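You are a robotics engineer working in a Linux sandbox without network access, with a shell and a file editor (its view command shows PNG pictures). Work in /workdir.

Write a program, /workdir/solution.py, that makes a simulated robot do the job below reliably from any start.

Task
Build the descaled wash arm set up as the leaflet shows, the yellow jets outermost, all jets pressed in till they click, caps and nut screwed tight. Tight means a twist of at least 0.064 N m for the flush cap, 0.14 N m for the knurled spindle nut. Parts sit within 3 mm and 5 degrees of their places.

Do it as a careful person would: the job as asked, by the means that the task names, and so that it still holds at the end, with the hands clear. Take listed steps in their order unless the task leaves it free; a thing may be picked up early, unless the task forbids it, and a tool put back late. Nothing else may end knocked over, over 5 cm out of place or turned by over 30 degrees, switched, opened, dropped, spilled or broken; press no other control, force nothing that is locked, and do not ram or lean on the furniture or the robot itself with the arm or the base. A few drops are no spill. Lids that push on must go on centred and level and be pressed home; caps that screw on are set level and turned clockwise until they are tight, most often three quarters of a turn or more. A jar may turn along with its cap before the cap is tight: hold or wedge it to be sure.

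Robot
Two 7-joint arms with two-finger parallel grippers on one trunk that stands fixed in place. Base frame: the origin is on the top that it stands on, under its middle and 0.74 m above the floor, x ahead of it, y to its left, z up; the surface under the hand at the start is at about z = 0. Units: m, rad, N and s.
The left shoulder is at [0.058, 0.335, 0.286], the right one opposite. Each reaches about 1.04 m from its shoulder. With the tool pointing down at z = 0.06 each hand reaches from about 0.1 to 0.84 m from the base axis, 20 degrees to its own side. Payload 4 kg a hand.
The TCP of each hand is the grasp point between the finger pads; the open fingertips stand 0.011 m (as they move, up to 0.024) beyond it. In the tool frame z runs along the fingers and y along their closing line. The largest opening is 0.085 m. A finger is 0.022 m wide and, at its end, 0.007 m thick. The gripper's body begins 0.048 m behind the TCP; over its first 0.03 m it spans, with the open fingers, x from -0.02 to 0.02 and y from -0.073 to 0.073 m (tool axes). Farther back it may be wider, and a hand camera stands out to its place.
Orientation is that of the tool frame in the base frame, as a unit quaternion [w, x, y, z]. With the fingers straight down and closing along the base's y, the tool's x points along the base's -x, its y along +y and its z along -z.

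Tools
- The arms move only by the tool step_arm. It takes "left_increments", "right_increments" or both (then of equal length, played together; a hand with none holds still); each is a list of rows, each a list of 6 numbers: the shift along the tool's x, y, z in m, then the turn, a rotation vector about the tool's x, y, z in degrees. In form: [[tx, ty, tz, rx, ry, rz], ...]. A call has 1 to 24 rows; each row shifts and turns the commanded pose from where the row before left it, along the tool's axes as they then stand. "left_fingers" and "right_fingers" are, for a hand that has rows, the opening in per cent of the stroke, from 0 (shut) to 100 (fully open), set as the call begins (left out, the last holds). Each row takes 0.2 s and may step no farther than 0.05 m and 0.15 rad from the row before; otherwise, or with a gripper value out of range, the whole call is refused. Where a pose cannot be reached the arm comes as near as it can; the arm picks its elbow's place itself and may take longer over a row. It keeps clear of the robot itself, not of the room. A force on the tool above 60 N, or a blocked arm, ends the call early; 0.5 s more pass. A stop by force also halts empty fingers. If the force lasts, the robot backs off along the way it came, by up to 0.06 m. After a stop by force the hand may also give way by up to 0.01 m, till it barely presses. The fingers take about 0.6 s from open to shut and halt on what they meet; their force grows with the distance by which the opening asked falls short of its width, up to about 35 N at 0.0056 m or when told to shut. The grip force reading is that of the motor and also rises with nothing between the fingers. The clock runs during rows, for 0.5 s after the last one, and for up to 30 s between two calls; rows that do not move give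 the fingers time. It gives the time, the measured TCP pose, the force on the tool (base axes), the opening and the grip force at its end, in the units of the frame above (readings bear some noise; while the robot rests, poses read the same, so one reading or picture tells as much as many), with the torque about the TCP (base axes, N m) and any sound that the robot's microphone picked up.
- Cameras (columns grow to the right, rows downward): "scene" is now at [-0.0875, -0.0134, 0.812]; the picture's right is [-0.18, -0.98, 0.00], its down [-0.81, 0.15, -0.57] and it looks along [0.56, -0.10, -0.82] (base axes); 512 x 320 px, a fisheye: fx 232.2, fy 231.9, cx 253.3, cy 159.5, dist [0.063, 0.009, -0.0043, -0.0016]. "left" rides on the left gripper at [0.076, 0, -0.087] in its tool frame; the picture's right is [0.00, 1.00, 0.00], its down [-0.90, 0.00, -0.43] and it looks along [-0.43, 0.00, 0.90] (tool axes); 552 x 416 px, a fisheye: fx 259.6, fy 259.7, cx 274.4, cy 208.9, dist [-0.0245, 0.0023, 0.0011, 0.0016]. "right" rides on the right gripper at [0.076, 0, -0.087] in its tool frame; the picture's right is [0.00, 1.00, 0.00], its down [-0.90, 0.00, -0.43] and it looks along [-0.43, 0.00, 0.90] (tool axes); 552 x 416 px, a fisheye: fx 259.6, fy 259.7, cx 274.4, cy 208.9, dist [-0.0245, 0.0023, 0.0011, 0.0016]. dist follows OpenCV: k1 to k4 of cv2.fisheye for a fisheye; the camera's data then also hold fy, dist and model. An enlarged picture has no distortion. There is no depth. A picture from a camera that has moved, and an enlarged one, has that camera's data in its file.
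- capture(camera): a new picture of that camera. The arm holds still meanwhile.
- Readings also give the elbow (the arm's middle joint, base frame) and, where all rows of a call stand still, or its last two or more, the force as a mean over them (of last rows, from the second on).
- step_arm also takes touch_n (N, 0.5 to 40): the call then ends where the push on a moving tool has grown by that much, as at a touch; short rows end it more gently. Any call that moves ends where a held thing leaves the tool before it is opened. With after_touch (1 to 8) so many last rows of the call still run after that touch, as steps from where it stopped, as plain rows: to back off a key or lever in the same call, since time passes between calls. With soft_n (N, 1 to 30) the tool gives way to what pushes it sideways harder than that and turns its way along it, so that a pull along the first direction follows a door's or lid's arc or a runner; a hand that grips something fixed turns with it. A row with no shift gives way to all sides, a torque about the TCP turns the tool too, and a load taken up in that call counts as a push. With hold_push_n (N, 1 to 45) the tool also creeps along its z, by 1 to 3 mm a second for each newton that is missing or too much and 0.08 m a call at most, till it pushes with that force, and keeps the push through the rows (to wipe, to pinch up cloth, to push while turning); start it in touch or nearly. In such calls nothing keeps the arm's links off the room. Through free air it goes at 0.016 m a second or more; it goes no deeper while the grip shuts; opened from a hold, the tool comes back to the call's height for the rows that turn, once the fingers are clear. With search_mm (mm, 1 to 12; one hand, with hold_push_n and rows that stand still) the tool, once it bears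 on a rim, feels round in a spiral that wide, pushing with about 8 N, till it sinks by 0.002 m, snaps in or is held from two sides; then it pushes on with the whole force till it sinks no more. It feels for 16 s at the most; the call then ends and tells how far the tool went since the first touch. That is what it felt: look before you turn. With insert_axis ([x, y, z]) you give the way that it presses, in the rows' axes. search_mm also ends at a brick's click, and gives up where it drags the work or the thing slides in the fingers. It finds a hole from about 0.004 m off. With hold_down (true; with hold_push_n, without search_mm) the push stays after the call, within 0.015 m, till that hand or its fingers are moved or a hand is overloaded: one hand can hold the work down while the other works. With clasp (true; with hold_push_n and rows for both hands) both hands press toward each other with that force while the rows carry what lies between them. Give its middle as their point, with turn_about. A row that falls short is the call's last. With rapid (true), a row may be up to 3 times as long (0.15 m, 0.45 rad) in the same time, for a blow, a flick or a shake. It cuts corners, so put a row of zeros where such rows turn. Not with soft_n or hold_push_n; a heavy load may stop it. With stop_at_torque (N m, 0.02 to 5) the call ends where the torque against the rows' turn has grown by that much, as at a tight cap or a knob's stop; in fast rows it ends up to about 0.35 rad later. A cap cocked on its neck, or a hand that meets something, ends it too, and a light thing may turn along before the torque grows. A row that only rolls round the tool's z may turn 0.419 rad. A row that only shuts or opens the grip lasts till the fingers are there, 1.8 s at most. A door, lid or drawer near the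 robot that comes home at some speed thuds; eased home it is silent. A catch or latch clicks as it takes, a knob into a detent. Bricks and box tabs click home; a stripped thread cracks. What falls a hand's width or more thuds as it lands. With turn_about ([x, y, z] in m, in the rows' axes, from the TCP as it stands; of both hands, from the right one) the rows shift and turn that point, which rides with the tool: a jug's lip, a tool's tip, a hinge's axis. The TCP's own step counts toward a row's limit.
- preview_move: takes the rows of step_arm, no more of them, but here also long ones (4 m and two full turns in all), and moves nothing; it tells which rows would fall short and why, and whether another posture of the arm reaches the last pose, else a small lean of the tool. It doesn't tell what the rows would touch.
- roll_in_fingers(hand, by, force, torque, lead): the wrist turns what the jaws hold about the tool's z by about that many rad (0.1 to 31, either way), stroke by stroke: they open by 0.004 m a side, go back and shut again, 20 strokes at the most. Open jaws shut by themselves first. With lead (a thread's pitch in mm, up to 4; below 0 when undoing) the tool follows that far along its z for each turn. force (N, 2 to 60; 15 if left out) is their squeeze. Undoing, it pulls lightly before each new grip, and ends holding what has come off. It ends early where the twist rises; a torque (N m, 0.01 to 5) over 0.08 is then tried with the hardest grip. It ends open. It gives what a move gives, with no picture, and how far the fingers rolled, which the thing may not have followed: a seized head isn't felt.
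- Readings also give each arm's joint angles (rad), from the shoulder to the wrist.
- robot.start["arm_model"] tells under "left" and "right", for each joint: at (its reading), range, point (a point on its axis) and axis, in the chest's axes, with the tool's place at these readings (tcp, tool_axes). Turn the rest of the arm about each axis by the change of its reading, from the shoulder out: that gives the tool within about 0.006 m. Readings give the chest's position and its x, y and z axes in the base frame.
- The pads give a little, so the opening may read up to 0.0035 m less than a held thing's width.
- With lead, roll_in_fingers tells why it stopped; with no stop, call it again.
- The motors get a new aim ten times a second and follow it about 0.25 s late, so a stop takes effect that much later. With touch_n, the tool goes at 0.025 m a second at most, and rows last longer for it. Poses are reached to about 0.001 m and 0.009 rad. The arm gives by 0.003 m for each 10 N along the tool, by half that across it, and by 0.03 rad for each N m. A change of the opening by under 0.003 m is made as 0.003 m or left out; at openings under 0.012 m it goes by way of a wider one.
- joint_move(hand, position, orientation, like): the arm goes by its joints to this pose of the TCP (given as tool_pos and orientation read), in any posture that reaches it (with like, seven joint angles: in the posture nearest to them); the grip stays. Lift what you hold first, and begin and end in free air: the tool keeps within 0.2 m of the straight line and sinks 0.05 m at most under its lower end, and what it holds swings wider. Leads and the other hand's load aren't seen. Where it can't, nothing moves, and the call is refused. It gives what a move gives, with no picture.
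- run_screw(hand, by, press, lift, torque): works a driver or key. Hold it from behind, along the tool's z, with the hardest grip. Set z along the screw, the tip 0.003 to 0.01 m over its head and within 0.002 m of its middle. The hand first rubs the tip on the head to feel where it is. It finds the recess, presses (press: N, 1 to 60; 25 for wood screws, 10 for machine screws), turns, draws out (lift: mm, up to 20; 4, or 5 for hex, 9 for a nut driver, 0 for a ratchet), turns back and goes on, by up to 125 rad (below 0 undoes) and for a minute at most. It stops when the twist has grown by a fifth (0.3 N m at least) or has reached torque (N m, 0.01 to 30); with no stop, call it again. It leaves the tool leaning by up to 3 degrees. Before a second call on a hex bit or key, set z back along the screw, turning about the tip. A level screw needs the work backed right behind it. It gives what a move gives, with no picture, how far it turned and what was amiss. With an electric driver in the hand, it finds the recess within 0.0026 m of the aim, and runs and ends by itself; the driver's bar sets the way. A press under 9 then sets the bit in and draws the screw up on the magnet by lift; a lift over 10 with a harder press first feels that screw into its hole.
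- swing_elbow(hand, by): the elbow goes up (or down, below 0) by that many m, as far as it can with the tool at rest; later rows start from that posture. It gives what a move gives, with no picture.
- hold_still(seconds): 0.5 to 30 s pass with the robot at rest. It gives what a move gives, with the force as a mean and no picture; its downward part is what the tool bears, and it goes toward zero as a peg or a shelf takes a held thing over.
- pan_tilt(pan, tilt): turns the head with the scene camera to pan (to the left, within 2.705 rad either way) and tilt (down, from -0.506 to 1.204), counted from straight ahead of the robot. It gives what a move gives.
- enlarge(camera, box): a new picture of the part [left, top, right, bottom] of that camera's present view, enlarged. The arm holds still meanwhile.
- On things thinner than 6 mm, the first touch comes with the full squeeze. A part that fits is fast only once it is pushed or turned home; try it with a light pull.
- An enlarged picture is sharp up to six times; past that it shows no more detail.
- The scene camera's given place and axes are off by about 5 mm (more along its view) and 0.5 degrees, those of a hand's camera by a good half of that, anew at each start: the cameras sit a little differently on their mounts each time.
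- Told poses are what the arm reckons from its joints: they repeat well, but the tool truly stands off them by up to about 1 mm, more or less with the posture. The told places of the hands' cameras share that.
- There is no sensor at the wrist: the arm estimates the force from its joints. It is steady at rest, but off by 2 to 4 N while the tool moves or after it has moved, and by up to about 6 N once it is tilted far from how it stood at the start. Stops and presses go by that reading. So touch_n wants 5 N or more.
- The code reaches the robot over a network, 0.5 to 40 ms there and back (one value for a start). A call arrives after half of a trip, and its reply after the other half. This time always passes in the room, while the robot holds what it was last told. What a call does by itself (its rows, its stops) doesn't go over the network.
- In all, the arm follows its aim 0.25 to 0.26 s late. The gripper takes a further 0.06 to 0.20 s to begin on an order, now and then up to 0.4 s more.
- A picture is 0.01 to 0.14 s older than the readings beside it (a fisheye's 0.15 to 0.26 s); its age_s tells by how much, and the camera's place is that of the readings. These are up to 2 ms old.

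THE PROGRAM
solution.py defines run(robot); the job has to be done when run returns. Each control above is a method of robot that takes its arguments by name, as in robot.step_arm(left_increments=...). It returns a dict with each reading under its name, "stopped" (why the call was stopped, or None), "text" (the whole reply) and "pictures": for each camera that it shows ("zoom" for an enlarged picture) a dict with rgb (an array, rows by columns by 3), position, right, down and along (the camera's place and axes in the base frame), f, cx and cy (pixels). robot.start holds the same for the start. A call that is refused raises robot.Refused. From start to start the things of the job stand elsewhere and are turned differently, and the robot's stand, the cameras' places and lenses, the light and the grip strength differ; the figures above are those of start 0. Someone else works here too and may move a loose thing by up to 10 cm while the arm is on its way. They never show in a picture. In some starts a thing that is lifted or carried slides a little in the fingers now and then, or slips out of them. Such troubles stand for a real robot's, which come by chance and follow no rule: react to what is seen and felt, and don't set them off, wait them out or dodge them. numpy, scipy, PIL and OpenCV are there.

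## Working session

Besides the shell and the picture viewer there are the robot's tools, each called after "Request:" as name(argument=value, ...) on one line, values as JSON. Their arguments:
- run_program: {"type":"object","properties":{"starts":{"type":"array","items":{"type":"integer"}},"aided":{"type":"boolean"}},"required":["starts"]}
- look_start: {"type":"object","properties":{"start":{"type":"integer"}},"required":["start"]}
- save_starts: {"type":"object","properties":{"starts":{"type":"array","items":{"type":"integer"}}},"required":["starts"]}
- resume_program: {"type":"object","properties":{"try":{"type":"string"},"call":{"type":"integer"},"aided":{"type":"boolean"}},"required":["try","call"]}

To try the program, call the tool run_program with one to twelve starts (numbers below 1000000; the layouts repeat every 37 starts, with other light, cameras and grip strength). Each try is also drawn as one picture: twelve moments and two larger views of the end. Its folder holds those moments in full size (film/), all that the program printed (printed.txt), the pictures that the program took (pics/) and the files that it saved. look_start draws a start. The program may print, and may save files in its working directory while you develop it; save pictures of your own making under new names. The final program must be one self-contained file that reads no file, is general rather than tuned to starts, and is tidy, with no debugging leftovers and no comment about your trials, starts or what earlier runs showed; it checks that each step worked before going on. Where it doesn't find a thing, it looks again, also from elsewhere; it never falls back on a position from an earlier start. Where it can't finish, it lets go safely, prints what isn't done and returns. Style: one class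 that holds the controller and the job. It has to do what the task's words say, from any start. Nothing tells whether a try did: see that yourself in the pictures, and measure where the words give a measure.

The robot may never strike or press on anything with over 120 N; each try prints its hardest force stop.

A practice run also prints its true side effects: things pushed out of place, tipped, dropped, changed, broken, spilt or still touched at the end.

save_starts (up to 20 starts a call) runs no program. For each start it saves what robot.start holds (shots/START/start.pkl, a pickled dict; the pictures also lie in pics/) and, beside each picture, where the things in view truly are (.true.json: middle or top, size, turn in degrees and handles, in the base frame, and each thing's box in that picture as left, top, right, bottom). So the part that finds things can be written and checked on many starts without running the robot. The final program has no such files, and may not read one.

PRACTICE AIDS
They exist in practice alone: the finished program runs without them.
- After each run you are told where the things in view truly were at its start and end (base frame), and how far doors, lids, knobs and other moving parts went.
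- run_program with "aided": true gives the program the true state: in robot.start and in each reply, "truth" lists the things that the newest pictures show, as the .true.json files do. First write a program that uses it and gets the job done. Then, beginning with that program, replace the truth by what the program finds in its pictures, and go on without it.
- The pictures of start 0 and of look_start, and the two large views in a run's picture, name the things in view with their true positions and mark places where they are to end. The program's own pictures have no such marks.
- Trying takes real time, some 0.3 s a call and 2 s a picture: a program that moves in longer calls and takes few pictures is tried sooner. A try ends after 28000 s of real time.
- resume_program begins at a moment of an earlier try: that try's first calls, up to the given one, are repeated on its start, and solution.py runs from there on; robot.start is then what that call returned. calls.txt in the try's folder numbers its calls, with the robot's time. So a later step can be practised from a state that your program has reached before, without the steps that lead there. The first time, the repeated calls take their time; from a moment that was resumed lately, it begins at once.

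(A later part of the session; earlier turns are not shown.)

Request:
resume_program(try="027_start0", call=845, aided=true)

```text
start 0: the program ran to its end; ended at 2757 s after 738 calls; force stops 0; side effects: wa cap0 is still touched; picture: runs/028_start0/film.png
truly, at the start (base frame, m): wide wash arm middle [0.373, -0.03, 0.029], turned -93.0 degrees; thin rinse arm middle [0.443, -0.034, 0.026], turned -93.0 degrees; thrust washer middle [0.531, 0.34, 0.004], turned -180.0 degrees; thrust washer middle [0.171, 0.4, 0.004], turned 118.0 degrees; hub bush middle [0.406, 0.424, 0.014], turned 34.0 degrees; hub bush middle [0.238, 0.294, 0.022], turned 85.0 degrees; hub spacer middle [0.567, 0.177, 0.012], turned 72.0 degrees; drive jet middle [0.163, -0.09, 0.01], turned -24.0 degrees; wash jet middle [0.259, -0.137, 0.02], turned 116.0 degrees; wash jet middle [0.453, -0.434, 0.01], turned 115.0 degrees; wash jet middle [0.254, -0.205, 0.02], turned -86.0 degrees; wash jet middle [0.251, -0.057, 0.02], turned 156.0 degrees; drive jet middle [0.39, -0.314, 0.018], turned -131.0 degrees; flush cap middle [0.403, -0.429, 0.009], turned 18.0 degrees; flush cap middle [0.315, -0.443, 0.009], turned 100.0 degrees; knurled spindle nut middle [0.1, 0.07, 0.011], turned 51.0 degrees
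truly, at the end (base frame, m): wide wash arm middle [0.26, -0.02, 0.053], turned -90.0 degrees; thin rinse arm middle [0.443, -0.034, 0.026], turned -93.0 degrees; thrust washer middle [0.531, 0.34, 0.004], turned -180.0 degrees; hub bush middle [0.406, 0.424, 0.014], turned 34.0 degrees; hub bush middle [0.26, -0.02, 0.058], turned -4.0 degrees; hub spacer middle [0.567, 0.177, 0.012], turned 72.0 degrees; drive jet middle [0.261, 0.112, 0.072], turned 38.0 degrees; wash jet middle [0.26, -0.072, 0.072], turned -12.0 degrees; wash jet middle [0.26, -0.112, 0.072], turned -129.0 degrees; wash jet middle [0.26, 0.032, 0.072], turned 37.0 degrees; wash jet middle [0.261, 0.072, 0.072], turned -10.0 degrees; drive jet middle [0.26, -0.152, 0.072], turned -179.0 degrees; flush cap middle [0.257, -0.186, 0.197], turned -14.0 degrees; flush cap middle [0.26, -0.198, 0.068], turned -61.0 degrees; knurled spindle nut middle [0.1, 0.07, 0.011], turned 51.0 degrees; blue jet board middle [0.345, -0.32, 0.01], turned -90.0 degrees
y-0.05)[0.026, 0.044]
[1530 2689]    lower to 5.0 left 1.2 (-140.1 -59.6 6.2|0.00 -0.01 1.00 y14.95) F [0.5 1.3 0.9] 
[1531 2691]    lower to -1.0 left 0.1 (-139.6 -59.3 -0.9|0.00 -0.01 1.00 y14.95) F [1.  0.5 1.5] 
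[1540 2704] measure cap True sup 0.72 v[251, 252] (-139.3 -60.0 -0.3|-0.00 0.00 1.00 y-0.05) TRUE (-139.1 -59.1 0.0|0.00 0.00 1.00 y-0.05)[0.0, 0.018]
[1540 2704] === STEP cap (-0.5 -177.9 58.0|0.00 0.00 1.00 y0.00) cpu 180
[1540 2704] take cap left (0, 0) open 44.2 cost 0.7 (-139.3 -60.0 -0.3|-0.00 0.00 1.00 y-0.05)
[1552 2721]    hover fit 0.62 [253] [-0.02  0.19 -0.05] gap 28.1
[1558 2727]    grip sup 0.71 v[254] 1 moved [-0.78 -0.24  0.43] [-0.1  -0.18  0.  ] (-3.5 -162.0 91.3|0.00 -0.00 1.00 y-75.51) TRUE (-3.2 -161.3 92.0|0.00 0.00 1.00 y-0.05)[0.092, 0.11]
[1561 2729]    base 0.41 (0.4 0.2 37.4|0.02 0.00 1.00 y0.00) spin (0.4 -177.8 58.1|-0.00 -0.00 1.00 y-74.98)
[1562 2730]    lower to 72.0 left 4.3 (0.3 -178.0 76.3|-0.00 -0.00 1.00 y-74.85) F [0.3 2.4 7.6] 
[1564 2732]    lower to 72.0 left 4.3 (0.4 -178.1 76.3|-0.00 -0.00 1.00 y-74.85) F [-0.2  4.  10.9] 
[1566 2733]    lower to 72.0 left 4.3 (0.4 -178.1 76.3|-0.00 -0.00 1.00 y-74.85) F [-0.9  5.8 15.8] 
[1571 2738]    lower to 65.0 left 4.7 (0.8 -179.6 69.7|-0.00 0.01 1.00 y-74.94) F [0.5 3.2 1.5] stop
[1572 2746]    step_arm None stopped in row 4 (left hand): it sank and bears again, or is held from (-1.3 -179.1 97.4|0.02 -0.03 -1.00 y-74.70) F [3.1 3.1 0.6] M [-0.11, 0.29, -0.01] q [ 1.2   0.78 -0.02  1.39  0.03  0.94  0.07]
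[1573 2748]    lower to 65.0 left 5.0 (-0.9 -179.4 70.0|-0.02 0.03 1.00 y-74.70) F [ 3.4  0.2 -0.6] stop
[1578 2751]    grip sup 0.59 v[255] 19 moved [-3.63  0.02 -4.16] [-0.05 -1.68 -0.  ] (-5.6 -159.8 96.3|0.00 -0.03 1.00 y-74.76) TRUE (-4.3 -161.2 99.0|0.02 -0.00 1.00 y-14.05)[0.099, 0.118]
[1582 2753]    grip sup 0.71 v[256] 1 moved [ 1.16  0.13 -1.55] [-0.04  0.6  -0.  ] (-3.8 -164.6 93.4|0.01 0.01 1.00 y-75.26) TRUE (-3.3 -165.2 95.0|0.02 -0.00 1.00 y-14.05)[0.095, 0.113]
cap: the cap has shifted in the fingers
cap: there is no room for the cap
cap: there is no room for the cap
Traceback (most recent call last):
  File "solution.py", line 1867, in run
    try: s.build(); s.log('DONE')
         ~~~~~~~^^
  File "solution.py", line 1766, in build
    self.do_step(number)
    ~~~~~~~~~~~~^^^^^^^^
  File "solution.py", line 1760, in do_step
    raise Trouble(f'the {kind} could not be fitted')
<run_path>.Trouble: the cap could not be fitted
[1583 2757] FAILED
```

```bash
cd /workdir; head -90 runs/028_start0/printed.txt | cut -c1-230
```

```text
[845 1376] === STEP cap (-0.5 -177.9 58.0|0.00 0.00 1.00 y0.00) cpu 0
[845 1376] ASIDE cap (55.4 -423.7 -0.1|-0.00 -0.00 1.00 y-30.07)
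[845 1376] take cap right (0, 0) open 44.2 cost 0.5 (55.4 -423.7 -0.1|-0.00 -0.00 1.00 y-30.07)
[857 1395]    hover fit 0.75 [110] [-0.08  0.29 -0.04] gap 28.1
[865 1412]    grip sup 0.75 v[111] 1 moved [-0.16  0.1   0.36] [-0.01 -0.06 -0.  ] (119.6 -180.5 24.3|-0.00 0.00 1.00 y-30.39) TRUE (119.8 -180.4 25.0|0.00 0.00 1.00 y-0.05)[0.025, 0.043]
[869 1415]    lower to 5.0 left -0.9 (119.5 -180.0 4.1|0.00 -0.00 1.00 y-30.39) F [-1.8  1.   2.7] 
[870 1417]    lower to -1.0 left 1.1 (120.1 -180.2 0.1|-0.00 -0.00 1.00 y-30.39) F [-1.2  0.   2.4] 
[879 1431] measure cap True sup 0.79 v[112, 113] (120.2 -180.3 -0.1|-0.00 -0.00 1.00 y-30.39) TRUE (119.8 -179.4 0.0|0.00 0.00 1.00 y-0.05)[0.0, 0.018]
[879 1431] aside done True
[879 1431] take cap left (0, 0) open 44.2 cost 0.8 (120.2 -180.3 -0.1|-0.00 -0.00 1.00 y-30.39)
[896 1471]    hover fit 0.87 [114] [-0.11  0.07 -0.01] gap 27.7
[902 1476]    grip sup 0.75 v[115] 1 moved [-0.24  1.01  0.27] [-0.09 -0.71 -0.  ] (-10.3 -190.5 91.2|0.01 0.02 1.00 y44.94) TRUE (-10.2 -189.3 92.0|0.00 0.00 1.00 y-0.05)[0.092, 0.11]
[905 1478]    base 0.67 (-0.5 -0.0 37.2|0.02 0.00 1.00 y-0.09) spin (-0.7 -178.0 58.0|-0.00 -0.00 1.00 y44.93)
[906 1480]    lower to 72.0 left 0.3 (-1.1 -177.7 72.3|-0.00 0.00 1.00 y44.95) F [ 1.8 -0.8  2.8] 
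[909 1483]    lower to 65.0 left 0.3 (-0.4 -179.0 65.3|-0.00 0.01 1.00 y44.95) F [ 1.4 -0.3  1.7] 
[910 1485]    lower to 57.0 left 7.7 (-0.8 -178.8 64.7|-0.00 0.01 1.00 y44.95) F [1.2 0.  1.6] stop
[911 1488]    step_arm None  (-1.2 -176.3 89.4|0.00 -0.00 -1.00 y-75.26) F [2.2 4.2 6.9] M [-0.12, 0.37, 0.08] q [ 0.95  0.87 -0.49  1.35  0.44  1.02 -0.21]
[918 1502]    step_arm None  (-0.2 -175.3 86.2|-0.00 0.01 -1.00 y-74.78) F [0.1 9.7 8.2] M [0.11, -0.03, 0.01] q [ 1.44  0.84  0.43  1.37 -0.37  1.02  0.37]
[925 1512]    step_arm None stopped in row 4 (left hand): the torque grew by the amount asked; the (-2.7 -177.1 83.3|0.00 0.00 -1.00 y2.01) F [ 0.   0.5 -0.1] M [-0.01, 0.0, -0.04] q [ 1.71  1.01  1.01  1.39 -0.87  1.22 -0.65]
[926 1518]    roll_in_fingers 0.995  (-2.3 -175.0 83.3|0.00 0.00 -1.00 y-55.08) F [ 1.8  0.4 -0.9] M [-0.16, 0.1, 0.05] q [ 1.48  0.85  0.5   1.38 -0.43  1.02  0.07]
[927 1524]    roll_in_fingers 0.995  (-1.0 -175.0 83.7|0.00 0.00 -1.00 y67.52) F [ 0.9 -0.2  1. ] M [-0.04, 0.0, 0.05] q [ 1.22  0.82  0.03  1.37 -0.02  0.96  0.77]
[928 1531]    roll_in_fingers 0.995  (-0.0 -176.0 83.9|-0.00 0.00 -1.00 y10.39) F [ 0.3 -0.5  0.7] M [-0.04, -0.13, -0.02] q [ 1.01  0.86 -0.37  1.35  0.33  1.    1.52]
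[929 1537]    roll_in_fingers 0.995  (-0.1 -177.3 83.8|0.00 0.00 -1.00 y-47.23) F [1.1 1.4 1.3] M [-0.21, -0.05, -0.04] q [ 0.86  0.94 -0.68  1.34  0.62  1.08  2.33]
[930 1551]    roll_in_fingers 0.995  (0.6 -177.4 83.7|0.00 0.00 -1.00 y-43.59) F [1.2 1.  0.9] M [-0.17, 0.02, 0.09] q [ 0.87  0.94 -0.68  1.33  0.62  1.09  2.26]
cap: the cap does not get tight
[936 1562]    grip sup 0.03 v[116] 19 moved [0. 0. 0.] [0. 0. 0.] (-140.0 -59.6 25.2|-0.00 -0.00 1.00 y-0.32) TRUE (0.8 -177.3 59.0|0.00 0.00 1.00 y-0.05)[0.059, 0.077]
[940 1566]    lower to 5.0 left -0.8 (-139.9 -59.9 4.2|-0.00 0.00 1.00 y0.25) F [ 1.5  0.5 -0.4] 
[941 1568]    lower to -1.0 left -0.7 (-139.8 -60.0 -1.7|-0.00 0.00 1.00 y0.25) F [1.4 0.8 0.1] 
[952 1583] measure cap False sup 0.02 v[117, 118] (-139.8 -60.0 -1.7|-0.00 0.00 1.00 y0.25) TRUE (0.8 -177.3 59.0|0.00 0.00 1.00 y-0.05)[0.059, 0.077]
[959 1594] measure cap False sup 0.02 v[119, 120] (-139.8 -60.0 -1.7|-0.00 0.00 1.00 y0.25) TRUE (0.8 -177.3 59.0|0.00 0.00 1.00 y-0.05)[0.059, 0.077]
[969 1611] sweep 3
[978 1627] spot nut 0.30 [124, 125] (-23.7 -221.5 28.9|0.00 0.96 -0.29 y-89.74) TRUE (-160.0 90.9 0.0|0.00 0.00 1.00 y-0.05)[0.0, 0.022]
[988 1654] spot cap 0.33 [126, 127] (-28.4 178.9 21.0|0.94 -0.09 0.32 y-0.51) TRUE (0.8 -177.3 59.0|0.00 0.00 1.00 y-0.05)[0.059, 0.077]
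[994 1668] spot cap 0.31 [128, 129] (154.4 -136.6 12.6|0.98 -0.06 0.19 y-1.36) TRUE (0.8 -177.3 59.0|0.00 0.00 1.00 y-0.05)[0.059, 0.077]
[1003 1687] spot cap 0.50 [130, 131] (-20.9 180.7 24.3|-0.16 0.94 -0.31 y-74.98) TRUE (0.8 -177.3 59.0|0.00 0.00 1.00 y-0.05)[0.059, 0.077]
[1009 1701] spot washer 0.26 [132, 133] (161.6 -178.4 17.2|-0.93 0.05 0.37 y-2.15) 
[1034 1745] sweep 8
[1041 1764] spot cap 0.24 [142, 143] (27.9 204.8 21.1|-0.00 0.96 -0.27 y-86.20) TRUE (0.8 -177.3 59.0|0.00 0.00 1.00 y-0.05)[0.059, 0.077]
[1047 1776] spot cap 0.16 [144, 145] (152.3 456.8 14.5|0.51 0.86 -0.07 y56.64) TRUE (0.8 -177.3 59.0|0.00 0.00 1.00 y-0.05)[0.059, 0.077]
[1053 1788] spot cap 0.49 [146, 147] (-16.7 178.8 21.0|-1.00 0.00 -0.02 y0.69) TRUE (0.8 -177.3 59.0|0.00 0.00 1.00 y-0.05)[0.059, 0.077]
[1061 1809] spot nut 0.05 [148, 149] (-127.3 -362.5 19.4|0.46 -0.86 -0.23 y-62.72) TRUE (-160.0 90.9 0.0|0.00 0.00 1.00 y-0.05)[0.0, 0.022]
[1069 1822] spot cap 0.39 [150, 151] (9.4 217.4 12.9|-0.00 0.96 0.28 y-86.16) TRUE (0.8 -177.3 59.0|0.00 0.00 1.00 y-0.05)[0.059, 0.077]
[1076 1840] spot nut 0.35 [152, 153] (138.2 -361.9 19.7|-0.00 -1.00 0.05 y89.82) TRUE (-160.0 90.9 0.0|0.00 0.00 1.00 y-0.05)[0.0, 0.022]
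[1083 1855] spot cap 0.18 [154, 155] (201.8 175.7 21.7|0.88 0.21 -0.42 y13.87) TRUE (0.8 -177.3 59.0|0.00 0.00 1.00 y-0.05)[0.059, 0.077]
[1092 1880] spot cap 0.30 [156, 157] (-27.2 -195.4 32.5|-0.00 0.99 -0.17 y-82.08) TRUE (0.8 -177.3 59.0|0.00 0.00 1.00 y-0.05)[0.059, 0.077]
[1117 1923] sweep 8
[1123 1936] spot cap 0.32 [166, 167] (20.1 178.5 21.6|1.00 -0.02 -0.05 y-2.43) TRUE (0.8 -177.3 59.0|0.00 0.00 1.00 y-0.05)[0.059, 0.077]
[1130 1952] spot cap 0.43 [168, 169] (-34.6 178.0 18.2|1.00 -0.00 0.02 y0.50) TRUE (0.8 -177.3 59.0|0.00 0.00 1.00 y-0.05)[0.059, 0.077]
[1139 1977] spot nut 0.04 [170, 171] (-127.0 -496.5 14.3|0.27 0.48 0.83 y59.94) TRUE (-160.0 90.9 0.0|0.00 0.00 1.00 y-0.05)[0.0, 0.022]
[1147 1996] spot cap 0.20 [172, 173] (200.1 165.1 19.3|0.96 0.07 -0.28 y2.30) TRUE (0.8 -177.3 59.0|0.00 0.00 1.00 y-0.05)[0.059, 0.077]
[1165 2047] spot washer 0.07 [174, 175] (-247.0 -229.4 13.1|0.84 -0.23 0.49 y-17.22) 
[1176 2080] spot nut 0.05 [176, 177] (-184.2 -217.6 25.0|-0.44 0.00 0.90 y-0.16) TRUE (-160.0 90.9 0.0|0.00 0.00 1.00 y-0.05)[0.0, 0.022]
[1183 2095] spot washer 0.04 [178, 179] (-134.8 -500.6 21.7|-0.66 -0.58 0.47 y42.99) 
[1191 2117] spot washer 0.29 [180, 181] (33.5 -197.3 33.1|0.00 -1.00 0.01 y-85.25) 
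[1198 2129] spot cap 0.06 [182, 183] (-146.9 418.4 21.1|0.92 -0.26 -0.28 y-15.70) TRUE (0.8 -177.3 59.0|0.00 0.00 1.00 y-0.05)[0.059, 0.077]
[1223 2166] sweep 8
[1229 2176] spot cap 0.19 [192, 193] (151.9 455.8 16.4|0.43 0.88 -0.20 y62.44) TRUE (0.8 -177.3 59.0|0.00 0.00 1.00 y-0.05)[0.059, 0.077]
[1235 2191] spot cap 0.16 [194, 195] (315.6 208.6 16.3|0.25 0.94 -0.22 y78.49) TRUE (0.8 -177.3 59.0|0.00 0.00 1.00 y-0.05)[0.059, 0.077]
[1241 2204] spot cap 0.23 [196, 197] (198.5 163.5 16.6|0.97 0.02 -0.23 y2.31) TRUE (0.8 -177.3 59.0|0.00 0.00 1.00 y-0.05)[0.059, 0.077]
[1248 2223] spot cap 0.07 [198, 199] (-148.6 421.3 18.4|0.92 -0.23 -0.33 y-15.53) TRUE (0.8 -177.3 59.0|0.00 0.00 1.00 y-0.05)[0.059, 0.077]
[1255 2240] spot nut 0.25 [200, 201] (26.0 217.8 15.8|-0.03 1.00 0.01 y-88.94) TRUE (-160.0 90.9 0.0|0.00 0.00 1.00 y-0.05)[0.0, 0.022]
[1261 2251] spot nut 0.37 [202, 203] (33.3 183.7 22.2|0.99 -0.00 0.13 y-0.14) TRUE (-160.0 90.9 0.0|0.00 0.00 1.00 y-0.05)[0.0, 0.022]
[1268 2265] spot washer 0.32 [204, 205] (36.9 -175.1 17.0|1.00 0.00 -0.02 y-0.09) 
cap: the cap is not where it was
[1268 2265] === STEP cap (-0.5 -177.9 58.0|0.00 0.00 1.00 y0.00) cpu 142
[1292 2305] sweep 8
[1299 2319] spot cap 0.17 [214, 215] (151.4 456.4 14.4|0.55 0.83 -0.12 y57.61) TRUE (0.8 -177.3 59.0|0.00 0.00 1.00 y-0.05)[0.059, 0.077]
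[1307 2341] spot nut 0.06 [216, 217] (-115.2 -354.3 33.2|0.53 -0.68 -0.50 y-51.49) TRUE (-160.0 90.9 0.0|0.00 0.00 1.00 y-0.05)[0.0, 0.022]
[1315 2360] spot cap 0.20 [218, 219] (23.4 199.8 10.1|0.00 0.99 0.16 y87.02) TRUE (0.8 -177.3 59.0|0.00 0.00 1.00 y-0.05)[0.059, 0.077]
[1322 2378] spot nut 0.32 [220, 221] (-17.6 -197.9 17.7|0.00 -0.98 0.18 y-89.67) TRUE (-160.0 90.9 0.0|0.00 0.00 1.00 y-0.05)[0.0, 0.022]
[1328 2391] spot cap 0.21 [222, 223] (316.6 211.4 20.1|0.88 0.48 -0.01 y30.43) TRUE (0.8 -177.3 59.0|0.00 0.00 1.00 y-0.05)[0.059, 0.077]
[1353 2436] sweep 8
[1360 2454] spot cap 0.58 [232, 233] (-17.0 178.7 20.3|-1.00 0.00 -0.01 y-0.00) TRUE (0.8 -177.3 59.0|0.00 0.00 1.00 y-0.05)[0.059, 0.077]
[1360 2454] ASIDE cap (143.2 -409.1 -0.5|-0.01 0.00 1.00 y-41.65)
[1360 2454] take cap right (0, 1) open 44.2 cost 0.4 (143.2 -409.1 -0.5|-0.01 0.00 1.00 y-41.65)
[1370 2474]    hover fit 0.78 [234] [-0.55  0.34  0.04] gap 28.1
[1375 2479]    grip sup 0.79 v[235] 1 moved [-0.23 -0.03  0.11] [ 0.04 -0.62  0.  ] (119.6 -178.9 24.6|0.01 0.00 1.00 y29.79) TRUE (119.8 -178.4 25.0|0.00 0.00 1.00 y-0.05)[0.025, 0.043]
[1379 2483]    lower to 5.0 left -0.5 (120.2 -180.7 4.5|-0.00 0.00 1.00 y30.15) F [-0.4  0.6  4.9] 
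[1380 2484]    lower to -1.0 left 0.4 (119.7 -180.4 -0.6|-0.00 0.00 1.00 y30.04) F [-1.1  1.5  3.3] 
[1389 2501] measure cap True sup 0.80 v[236, 237] (120.0 -179.8 -0.3|-0.00 -0.00 1.00 y-0.05) TRUE (119.8 -179.4 0.0|0.00 0.00 1.00 y-0.05)[0.0, 0.018]
[1389 2501] aside done True
[1389 2501] take cap left (0, 0) open 44.2 cost 0.8 (120.0 -179.8 -0.3|-0.00 -0.00 1.00 y-0.05)
[1403 2525]    hover fit 0.87 [238] [-0.12 -0.07  0.03] gap 27.7
[1408 2529]    grip sup 0.71 v[239] 1 moved [0.42 1.12 0.4 ] [ 0.03 -0.97  0.  ] (-10.2 -189.1 91.5|0.01 0.01 1.00 y44.80) TRUE (-10.3 -188.4 92.0|0.01 0.02 1.00 y62.95)[0.092, 0.111]
[1411 2531]    base 0.40 (0.4 0.6 37.2|0.02 0.00 1.00 y-0.04) spin (0.3 -177.4 58.0|0.00 -0.00 1.00 y44.97)
[1412 2533]    lower to 72.0 left 4.2 (0.5 -177.4 76.2|0.00 -0.00 1.00 y45.41) F [0.4 1.  1.2] stop
[1414 2535]    lower to 72.0 left 4.2 (0.5 -177.8 76.2|0.00 -0.00 1.00 y45.41) F [0.3 1.2 1.2] stop
[1416 2537]    lower to 72.0 left 4.1 (0.7 -178.1 76.1|0.00 0.00 1.00 y45.41) F [0.2 3.2 6.5] 
cap: the left hand falls short
[1426 2552]    grip sup 0.63 v[240] 1 moved [ 0.75 -0.88 -0.14] [-0.    0.01 -0.  ] (-138.6 -60.4 25.0|-0.01 -0.00 1.00 y-74.96) TRUE (-138.1 -60.1 26.0|0.00 0.00 1.00 y-0.05)[0.026, 0.044]
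```

View /workdir/runs/028_start0/film.png

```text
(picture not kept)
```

```bash
cd /workdir; grep -l roll_in runs/0[01]*/calls.txt runs/020*/calls.txt; for r in 016 017 018 019 020; do echo == $r; grep -i "roll" runs/${r}_start0/printed.txt | cut -c1-330 | head -14; done; for r in runs/022_*/printed.txt runs/021*/printed.txt runs/02[3-8]*/printed.txt; do echo $r $(stat -c %y $r | cut -c12-19) $(tail -1 $(dirname $r)/calls.txt | cut -c1-40); done
```

```text
runs/017_start0/calls.txt
runs/018_start0/calls.txt
runs/019_start0/calls.txt
== 016
== 017
[246] rolled [ 261.8 -197.4   88.9] F [-1.7 -1.1 -0.1] M [0.1, -0.23, 0.17] gap 41.6 grip 0.0  ['fingers rolled: 0.995', 'strokes: 1']
[ 0.16  0.34 -0.53  2.44  0.43  0.43 -1.27] ['left_mean force', 'right_mean force', 'fingers rolled', 'strokes']
[254] rolled [ 259.9 -198.4   88.4] F [-0.7 -0.3  1.6] M [0.03, -0.26, 0.01] gap 41.6 grip 0.1  ['fingers rolled: 2.007', 'strokes: 2']
[ 0.81  0.29  0.28  2.48 -0.21  0.39 -2.57] ['left_mean force', 'right_mean force', 'fingers rolled', 'strokes']
[273] rolled [ 260.8 -197.    87.9] F [-0.3  1.  -0.1] M [-0.14, -0.2, -0.16] gap 41.6 grip 0.1  ['fingers rolled: 3.002', 'strokes: 3']
[ 1.59  0.8   1.58  2.49 -1.03  0.99 -2.38] ['left_mean force', 'right_mean force', 'fingers rolled', 'strokes']
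[305] rolled [ 259.5 -197.2   86. ] F [-0.9 -1.   0.4] M [0.13, -0.18, 0.05] gap 41.6 grip 0.0  ['fingers rolled: 6.004', 'strokes: 3']
[ 1.56  0.71  1.48  2.5  -1.01  0.88 -2.16] ['left_mean force', 'right_mean force', 'fingers rolled', 'strokes']
[319] rolled [ 259.7 -197.1   85.5] F [-0.9  0.9 -0.3] M [-0.18, -0.21, 0.04] gap 41.6 grip 0.2 the twist at the wrist rose to the torque asked for ['fingers rolled: 0.559', 'strokes: 2']
[ 1.53  0.64  1.39  2.49 -0.97  0.8  -1.88] ['left_mean force', 'right_mean force', 'fingers rolled', 'strokes']
[330] rolled [ 260.  -197.2   85.4] F [ 0.1  0.4 -0.7] M [-0.09, -0.01, 0.12] gap 41.6 grip 0.0 the twist at the wrist rose to the torque asked for ['fingers rolled: 0.035', 'strokes: 2']
[ 1.53  0.64  1.4   2.49 -0.98  0.81 -1.94] ['left_mean force', 'right_mean force', 'fingers rolled', 'strokes']
fingers rolled: 0.035
== 018
[342] rolled 0.10 [ 260.2 -197.    85.2] F [0.2 0.7 1. ] M [-0.2, -0.02, -0.06] gap 41.6 grip 0.1 the twist at the wrist rose to the torque asked for ['fingers rolled: 0.035', 'strokes: 2']
[353] rolled 0.13 [ 260.4 -196.8   85.3] F [-1.6  1.3  0.7] M [-0.17, -0.4, -0.01] gap 41.6 grip 0.1 the twist at the wrist rose to the torque asked for ['fingers rolled: 0.035', 'strokes: 2']
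[365] rolled 0.16 [ 260.2 -197.    85.3] F [-0.7 -1.5  1.1] M [0.13, -0.22, 0.03] gap 41.9 grip 0.1 the twist at the wrist rose to the torque asked for ['fingers rolled: 0.035', 'strokes: 2']
[376] rolled 0.20 [ 260.3 -197.    85.3] F [0.  0.7 0.2] M [-0.19, -0.02, -0.05] gap 41.6 grip 0.0 the twist at the wrist rose to the torque asked for ['fingers rolled: 0.017', 'strokes: 2']
[388] rolled 0.25 [ 260.8 -197.1   85.6] F [-1.5  2.   0. ] M [-0.22, -0.26, -0.05] gap 41.6 grip 0.1 the twist at the wrist rose to the torque asked for ['fingers rolled: 0.035', 'strokes: 2']
[400] rolled 0.35 [ 259.8 -197.    85.6] F [ 0.5 -0.1  0.4] M [-0.01, 0.03, 0.07] gap 41.9 grip 0.2 the twist at the wrist rose to the torque asked for ['fingers rolled: 0.14', 'strokes: 2']
== 019
== 020
runs/022_start1/printed.txt 10:54:03 183 346.8 s enlarge
runs/022_start14/printed.txt 10:54:19 192 353.1 s enlarge
runs/022_start20/printed.txt 10:54:08 183 320.4 s enlarge
runs/022_start21/printed.txt 10:53:45 180 328.4 s enlarge
runs/022_start22/printed.txt 10:54:10 193 382.2 s enlarge
runs/022_start24/printed.txt 10:53:54 173 323.6 s enlarge
runs/022_start3/printed.txt 10:54:00 182 338.1 s enlarge
runs/022_start5/printed.txt 10:53:56 182 312.0 s enlarge
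runs/022_start7/printed.txt 10:53:54 184 327.4 s enlarge
runs/022_start9/printed.txt 10:53:49 175 309.2 s enlarge
runs/021_start2/printed.txt 10:50:41 183 319.3 s enlarge
runs/021_start4/printed.txt 10:50:47 186 337.6 s enlarge
runs/023_start0/printed.txt 11:34:20 217 462.5 s joint_move
runs/024_start0/printed.txt 11:41:59 241 478.8 s step_arm
runs/025_start0/printed.txt 11:48:33 464 813.1 s step_arm
runs/026_start0/printed.txt 11:59:21 583 997.5 s step_arm
runs/027_start0/printed.txt 12:25:35 1804 2678.2 s enlarge
runs/028_start0/printed.txt 13:31:22 1583 2757.1 s step_arm
```

```bash
cd /workdir; sed -n 1,50p runs/027_start0/printed.txt | cut -c1-260; grep -A12 "STEP wide" runs/025_start0/printed.txt | cut -c1-230
```

```text
[394 724] === STEP bush (0.0 -0.0 44.0|0.00 0.00 1.00 y0.00) cpu 0
[394 724] take bush left (35, 0) open 45.9 cost 2.0 (-22.0 314.2 7.9|0.00 -0.00 1.00 y-88.84)
[411 754]    hover fit 0.77 [78] [0.26 0.22 0.02] gap 30.0
[417 760]    grip sup 0.72 v[79] 1 moved [0.11 0.77 0.51] [ 0.49 -3.16  0.38] (-21.4 -13.6 175.4|0.06 0.02 1.00 y30.00) TRUE (-20.3 -13.2 176.5|0.02 -0.00 1.00 y-5.05)[0.176, 0.203]
[420 763]    base 0.58 (-1.5 -0.7 -0.1|0.00 0.00 1.00 y-0.01) spin (-1.5 -0.7 43.9|0.00 0.00 1.00 y29.93)
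[421 764]    lower to 156.0 left -0.5 (-2.1 -1.4 155.5|-0.00 0.00 1.00 y29.33) F [ 1.5 -0.9 -1.5] 
[425 769]    lower to 145.0 left 0.2 (-1.2 -0.1 145.2|-0.00 -0.00 1.00 y30.35) F [ 1.8  0.6 -1.7] 
[426 770]    lower to 141.0 left -0.4 (-1.0 0.1 140.6|-0.00 -0.00 1.00 y30.35) F [ 2.4  0.1 -1.8] 
[427 772]    lower to 131.0 left 0.4 (-1.4 -0.3 131.4|-0.00 -0.00 1.00 y30.25) F [ 2.5  0.5 -0.8] 
[428 775]    lower to 70.0 left 0.3 (-0.4 0.3 70.3|-0.00 -0.00 1.00 y30.24) F [ 4.6  1.1 -1.5] 
[429 777]    lower to 63.0 left -0.3 (-0.7 0.3 62.7|-0.00 -0.00 1.00 y30.24) F [ 4.1  1.  -1.5] 
[430 779]    lower to 43.0 left 15.5 (-0.7 0.4 58.5|-0.00 -0.00 1.00 y30.24) F [ 4.  -1.1 -0.2] stop
[464 813] pressed False 96.4:0 96.6:0 94.2:0 93.2:-0 90.6:-0 88.8:0 88.4:2 88.2:7 87.6:9 86.8:11 85.6:14 84.7:15 84.0:18 82.8:20 81.4:20 79.3:19 77.4:20 76.5:20 74.5:20 73.0:21 73.0:24 72.9:29 72.9:34 72.8:38 72.9:43
[471 826] measure bush True sup 0.81 v[80, 81] (-0.8 -0.7 44.1|0.00 0.04 1.00 y-0.00) TRUE (-1.0 0.7 44.5|0.00 0.00 1.00 y-0.05)[0.044, 0.071]
[471 826] === STEP red jet (-0.3 -51.9 59.0|0.00 0.00 1.00 y0.00) cpu 2
[471 826] take red jet left (64, 0) open 35.0 cost 2.1 (-172.9 -142.7 9.3|0.87 0.49 0.00 y52.15)
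[483 845]    hover fit 0.76 [82] [ 0.08 -0.26  0.02] gap 18.8
[490 859]    grip sup 0.76 v[83] 1 moved [-0.12 -0.85 -0.12] [0.11 0.17 0.22] (0.2 -52.3 93.4|0.00 0.00 1.00 y14.88) TRUE (0.7 -52.2 93.0|0.02 -0.00 1.00 y-12.05)[0.093, 0.119]
[493 862]    base 0.71 (-0.9 0.4 37.4|0.02 0.00 1.00 y-0.07) spin (-1.0 -51.6 59.1|-0.00 -0.00 1.00 y14.95)
[494 863]    lower to 73.0 left 0.2 (-1.1 -52.2 73.2|0.00 -0.00 1.00 y14.82) F [ 0.3  0.8 -0.7] 
[496 866]    lower to 62.0 left -0.2 (-1.1 -51.2 61.8|0.00 0.00 1.00 y14.88) F [-1.2  0.2 -0.3] 
[497 868]    lower to 58.0 left 2.5 (-1.1 -51.2 60.5|0.00 0.00 1.00 y14.89) F [-0.8  1.4  4.4] 
[517 889] TEXT heard: snap
[520 894] pressed True 94.4:0 93.1:-0 90.7:-0 89.9:-0 87.3:-0 86.3:-0 85.9:4 85.9:6 85.7:10 85.5:14 84.4:16
[527 908] measure red jet True sup 0.81 v[84, 85] (-0.2 -51.9 58.9|-0.00 0.00 1.00 y0.00) TRUE (-0.1 -51.3 59.0|0.00 0.00 1.00 y-0.05)[0.059, 0.085]
[527 908] === STEP red jet (-0.2 52.1 59.0|0.00 0.00 1.00 y0.00) cpu 3
[527 908] take red jet left (55, 0) open 35.0 cost 2.2 (227.5 476.3 8.7|1.00 0.00 0.00 y-0.44)
[540 929]    hover fit 0.77 [86] [-0.36 -0.07  0.1 ] gap 18.8
[547 940]    grip sup 0.76 v[87] 1 moved [-0.55 -0.72 -0.58] [ 0.   -0.32  0.01] (44.6 63.6 93.0|-0.00 0.00 1.00 y14.72) TRUE (45.0 63.7 92.0|0.00 0.00 1.00 y-0.05)[0.092, 0.119]
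[550 942]    base 0.64 (-1.1 0.2 37.4|0.02 0.00 1.00 y-0.06) spin (-1.1 52.2 59.2|0.00 -0.00 1.00 y14.95)
[551 944]    lower to 73.0 left -0.9 (-1.1 52.5 72.1|-0.00 -0.01 1.00 y15.02) F [-0.8 -0.1  0.2] 
[554 948]    lower to 62.0 left 5.0 (-0.9 51.7 67.0|-0.00 0.00 1.00 y14.88) F [-0.9 -0.7  0.2] stop
[555 956]    step_arm None stopped in row 4 (left hand): it sank and bears again, or is held from (16.6 58.7 87.8|-0.81 -0.19 -0.56 y12.04) F [-0.4 -0.7  0.3] M [0.16, -0.49, -0.13] q [ 0.26  1.01 -0.34  1.57 -0.36  1.35  2.59]
[555 956]    lower to 62.0 left -1.3 (-1.1 53.6 60.7|0.01 0.02 1.00 y12.76) F [-0.4 -0.7  0.3] stop
[556 957]    lower to 58.0 left 2.5 (-1.1 53.6 60.6|0.01 0.02 1.00 y12.81) F [-0.4  0.   6.2] 
[575 977] TEXT heard: snap
[578 982] pressed True 94.9:1 94.6:1 92.6:1 91.3:1 89.2:1 86.9:1 85.8:4 85.8:6 85.6:11 85.6:13 84.6:16
[585 997] measure red jet True sup 0.81 v[88, 89] (-0.1 52.8 59.1|-0.00 0.00 1.00 y0.00) TRUE (0.0 53.7 59.0|0.00 0.00 1.00 y-0.05)[0.059, 0.085]
[585 997] === STEP red jet (-0.4 -91.9 59.0|0.00 0.00 1.00 y0.00) cpu 4
[585 997] take red jet right (64, 0) open 35.0 cost 2.5 (181.2 -419.5 9.2|0.90 0.43 -0.01 y29.52)
[598 1017]    hover fit 0.79 [90] [-0.2   0.08  0.04] gap 18.8
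[609 1037]    grip sup 0.80 v[91] 1 moved [ 0.24  0.06 -0.  ] [0.04 0.01 0.08] (-0.1 -91.5 92.8|-0.00 0.01 1.00 y14.95) TRUE (0.0 -91.1 93.0|-0.01 -0.01 1.00 y50.95)[0.093, 0.119]
[612 1040]    base 0.75 (-0.2 0.4 37.3|0.02 0.00 1.00 y-0.05) spin (-0.3 -91.6 59.0|-0.00 -0.00 1.00 y14.96)
[613 1041]    lower to 73.0 left -0.5 (-0.4 -91.9 72.5|0.01 0.00 1.00 y14.98) F [-2.7  1.9  3.9] 
[617 1046]    lower to 62.0 left 0.2 (-0.1 -91.0 62.2|0.00 -0.01 1.00 y14.93) F [-1.8  2.3  3.5] 
[618 1047]    lower to 58.0 left 2.0 (-0.4 -91.2 59.9|0.00 -0.00 1.00 y15.05) F [-2.4  0.6  9.8] 
[636 1066] TEXT heard: snap
[639 1070] pressed True 93.5:2 94.3:1 92.4:2 90.4:2 89.0:3 87.0:3 85.5:4 85.2:9 85.1:13 84.8:18 84.0:20
[645 1084] measure red jet True sup 0.83 v[92, 93] (-0.2 -91.3 59.1|-0.00 0.00 1.00 y0.00) TRUE (-0.1 -90.3 59.0|0.00 0.00 1.00 y-0.05)[0.059, 0.085]
[645 1084] === STEP red jet (-0.1 92.1 59.0|0.00 0.00 1.00 y0.00) cpu 6
[247 504] === STEP wide arm (0.0 -0.0 38.0|0.00 0.00 1.00 y0.00) cpu 3
[247 504] ASIDE red jet (5.4 -128.6 19.3|-0.43 0.90 0.01 y-61.86)
[247 504] take red jet left (75, 1) open 35.0 cost 0.9 (5.4 -128.6 19.3|-0.43 0.90 0.01 y-61.86)
[260 525]    hover fit 0.72 [61] [-0.61  0.22  0.05] gap 18.8
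[266 533]    grip sup 0.67 v[62] 1 moved [-1.28 -0.71  0.07] [ 0.01  0.47 -0.04] (-169.8 -146.3 33.8|0.87 0.50 -0.01 y40.57) TRUE (-165.6 -150.8 34.2|0.57 0.82 -0.02 y54.95)
[270 537]    lower to 14.5 left -0.5 (-170.3 -146.0 14.0|0.87 0.50 -0.01 y-15.01) F [-0.2  0.9  1.9] 
[271 539]    lower to 8.5 left 1.0 (-170.8 -146.0 9.4|0.87 0.50 -0.00 y-6.37) F [0.5 0.1 2.4] 
[280 554] measure red jet True sup 0.67 v[63, 64] (-172.9 -142.7 9.3|0.87 0.49 0.00 y52.15) TRUE (-154.7 -147.4 9.5|-0.50 0.87 0.00 y-60.05)
[280 554] aside done True
[280 554] ASIDE red jet (3.3 -41.8 19.5|-0.92 0.40 0.00 y-67.89)
[280 554] take red jet left ('ends', -30, 180) open 42.0 cost 2.0 (3.3 -41.8 19.5|-0.92 0.40 0.00 y-67.89)
[293 576]    hover fit 0.68 [65] [-0.72  0.12 -0.01] gap 26.1
[299 583]    grip sup 0.66 v[66] 1 moved [-0.34  0.59  0.33] [-0.16  0.01  0.07] (-175.4 -49.1 34.5|-0.50 -0.86 -0.00 y70.56) TRUE (-187.8 -49.0 34.5|0.51 -0.86 0.00 y-59.05)
```

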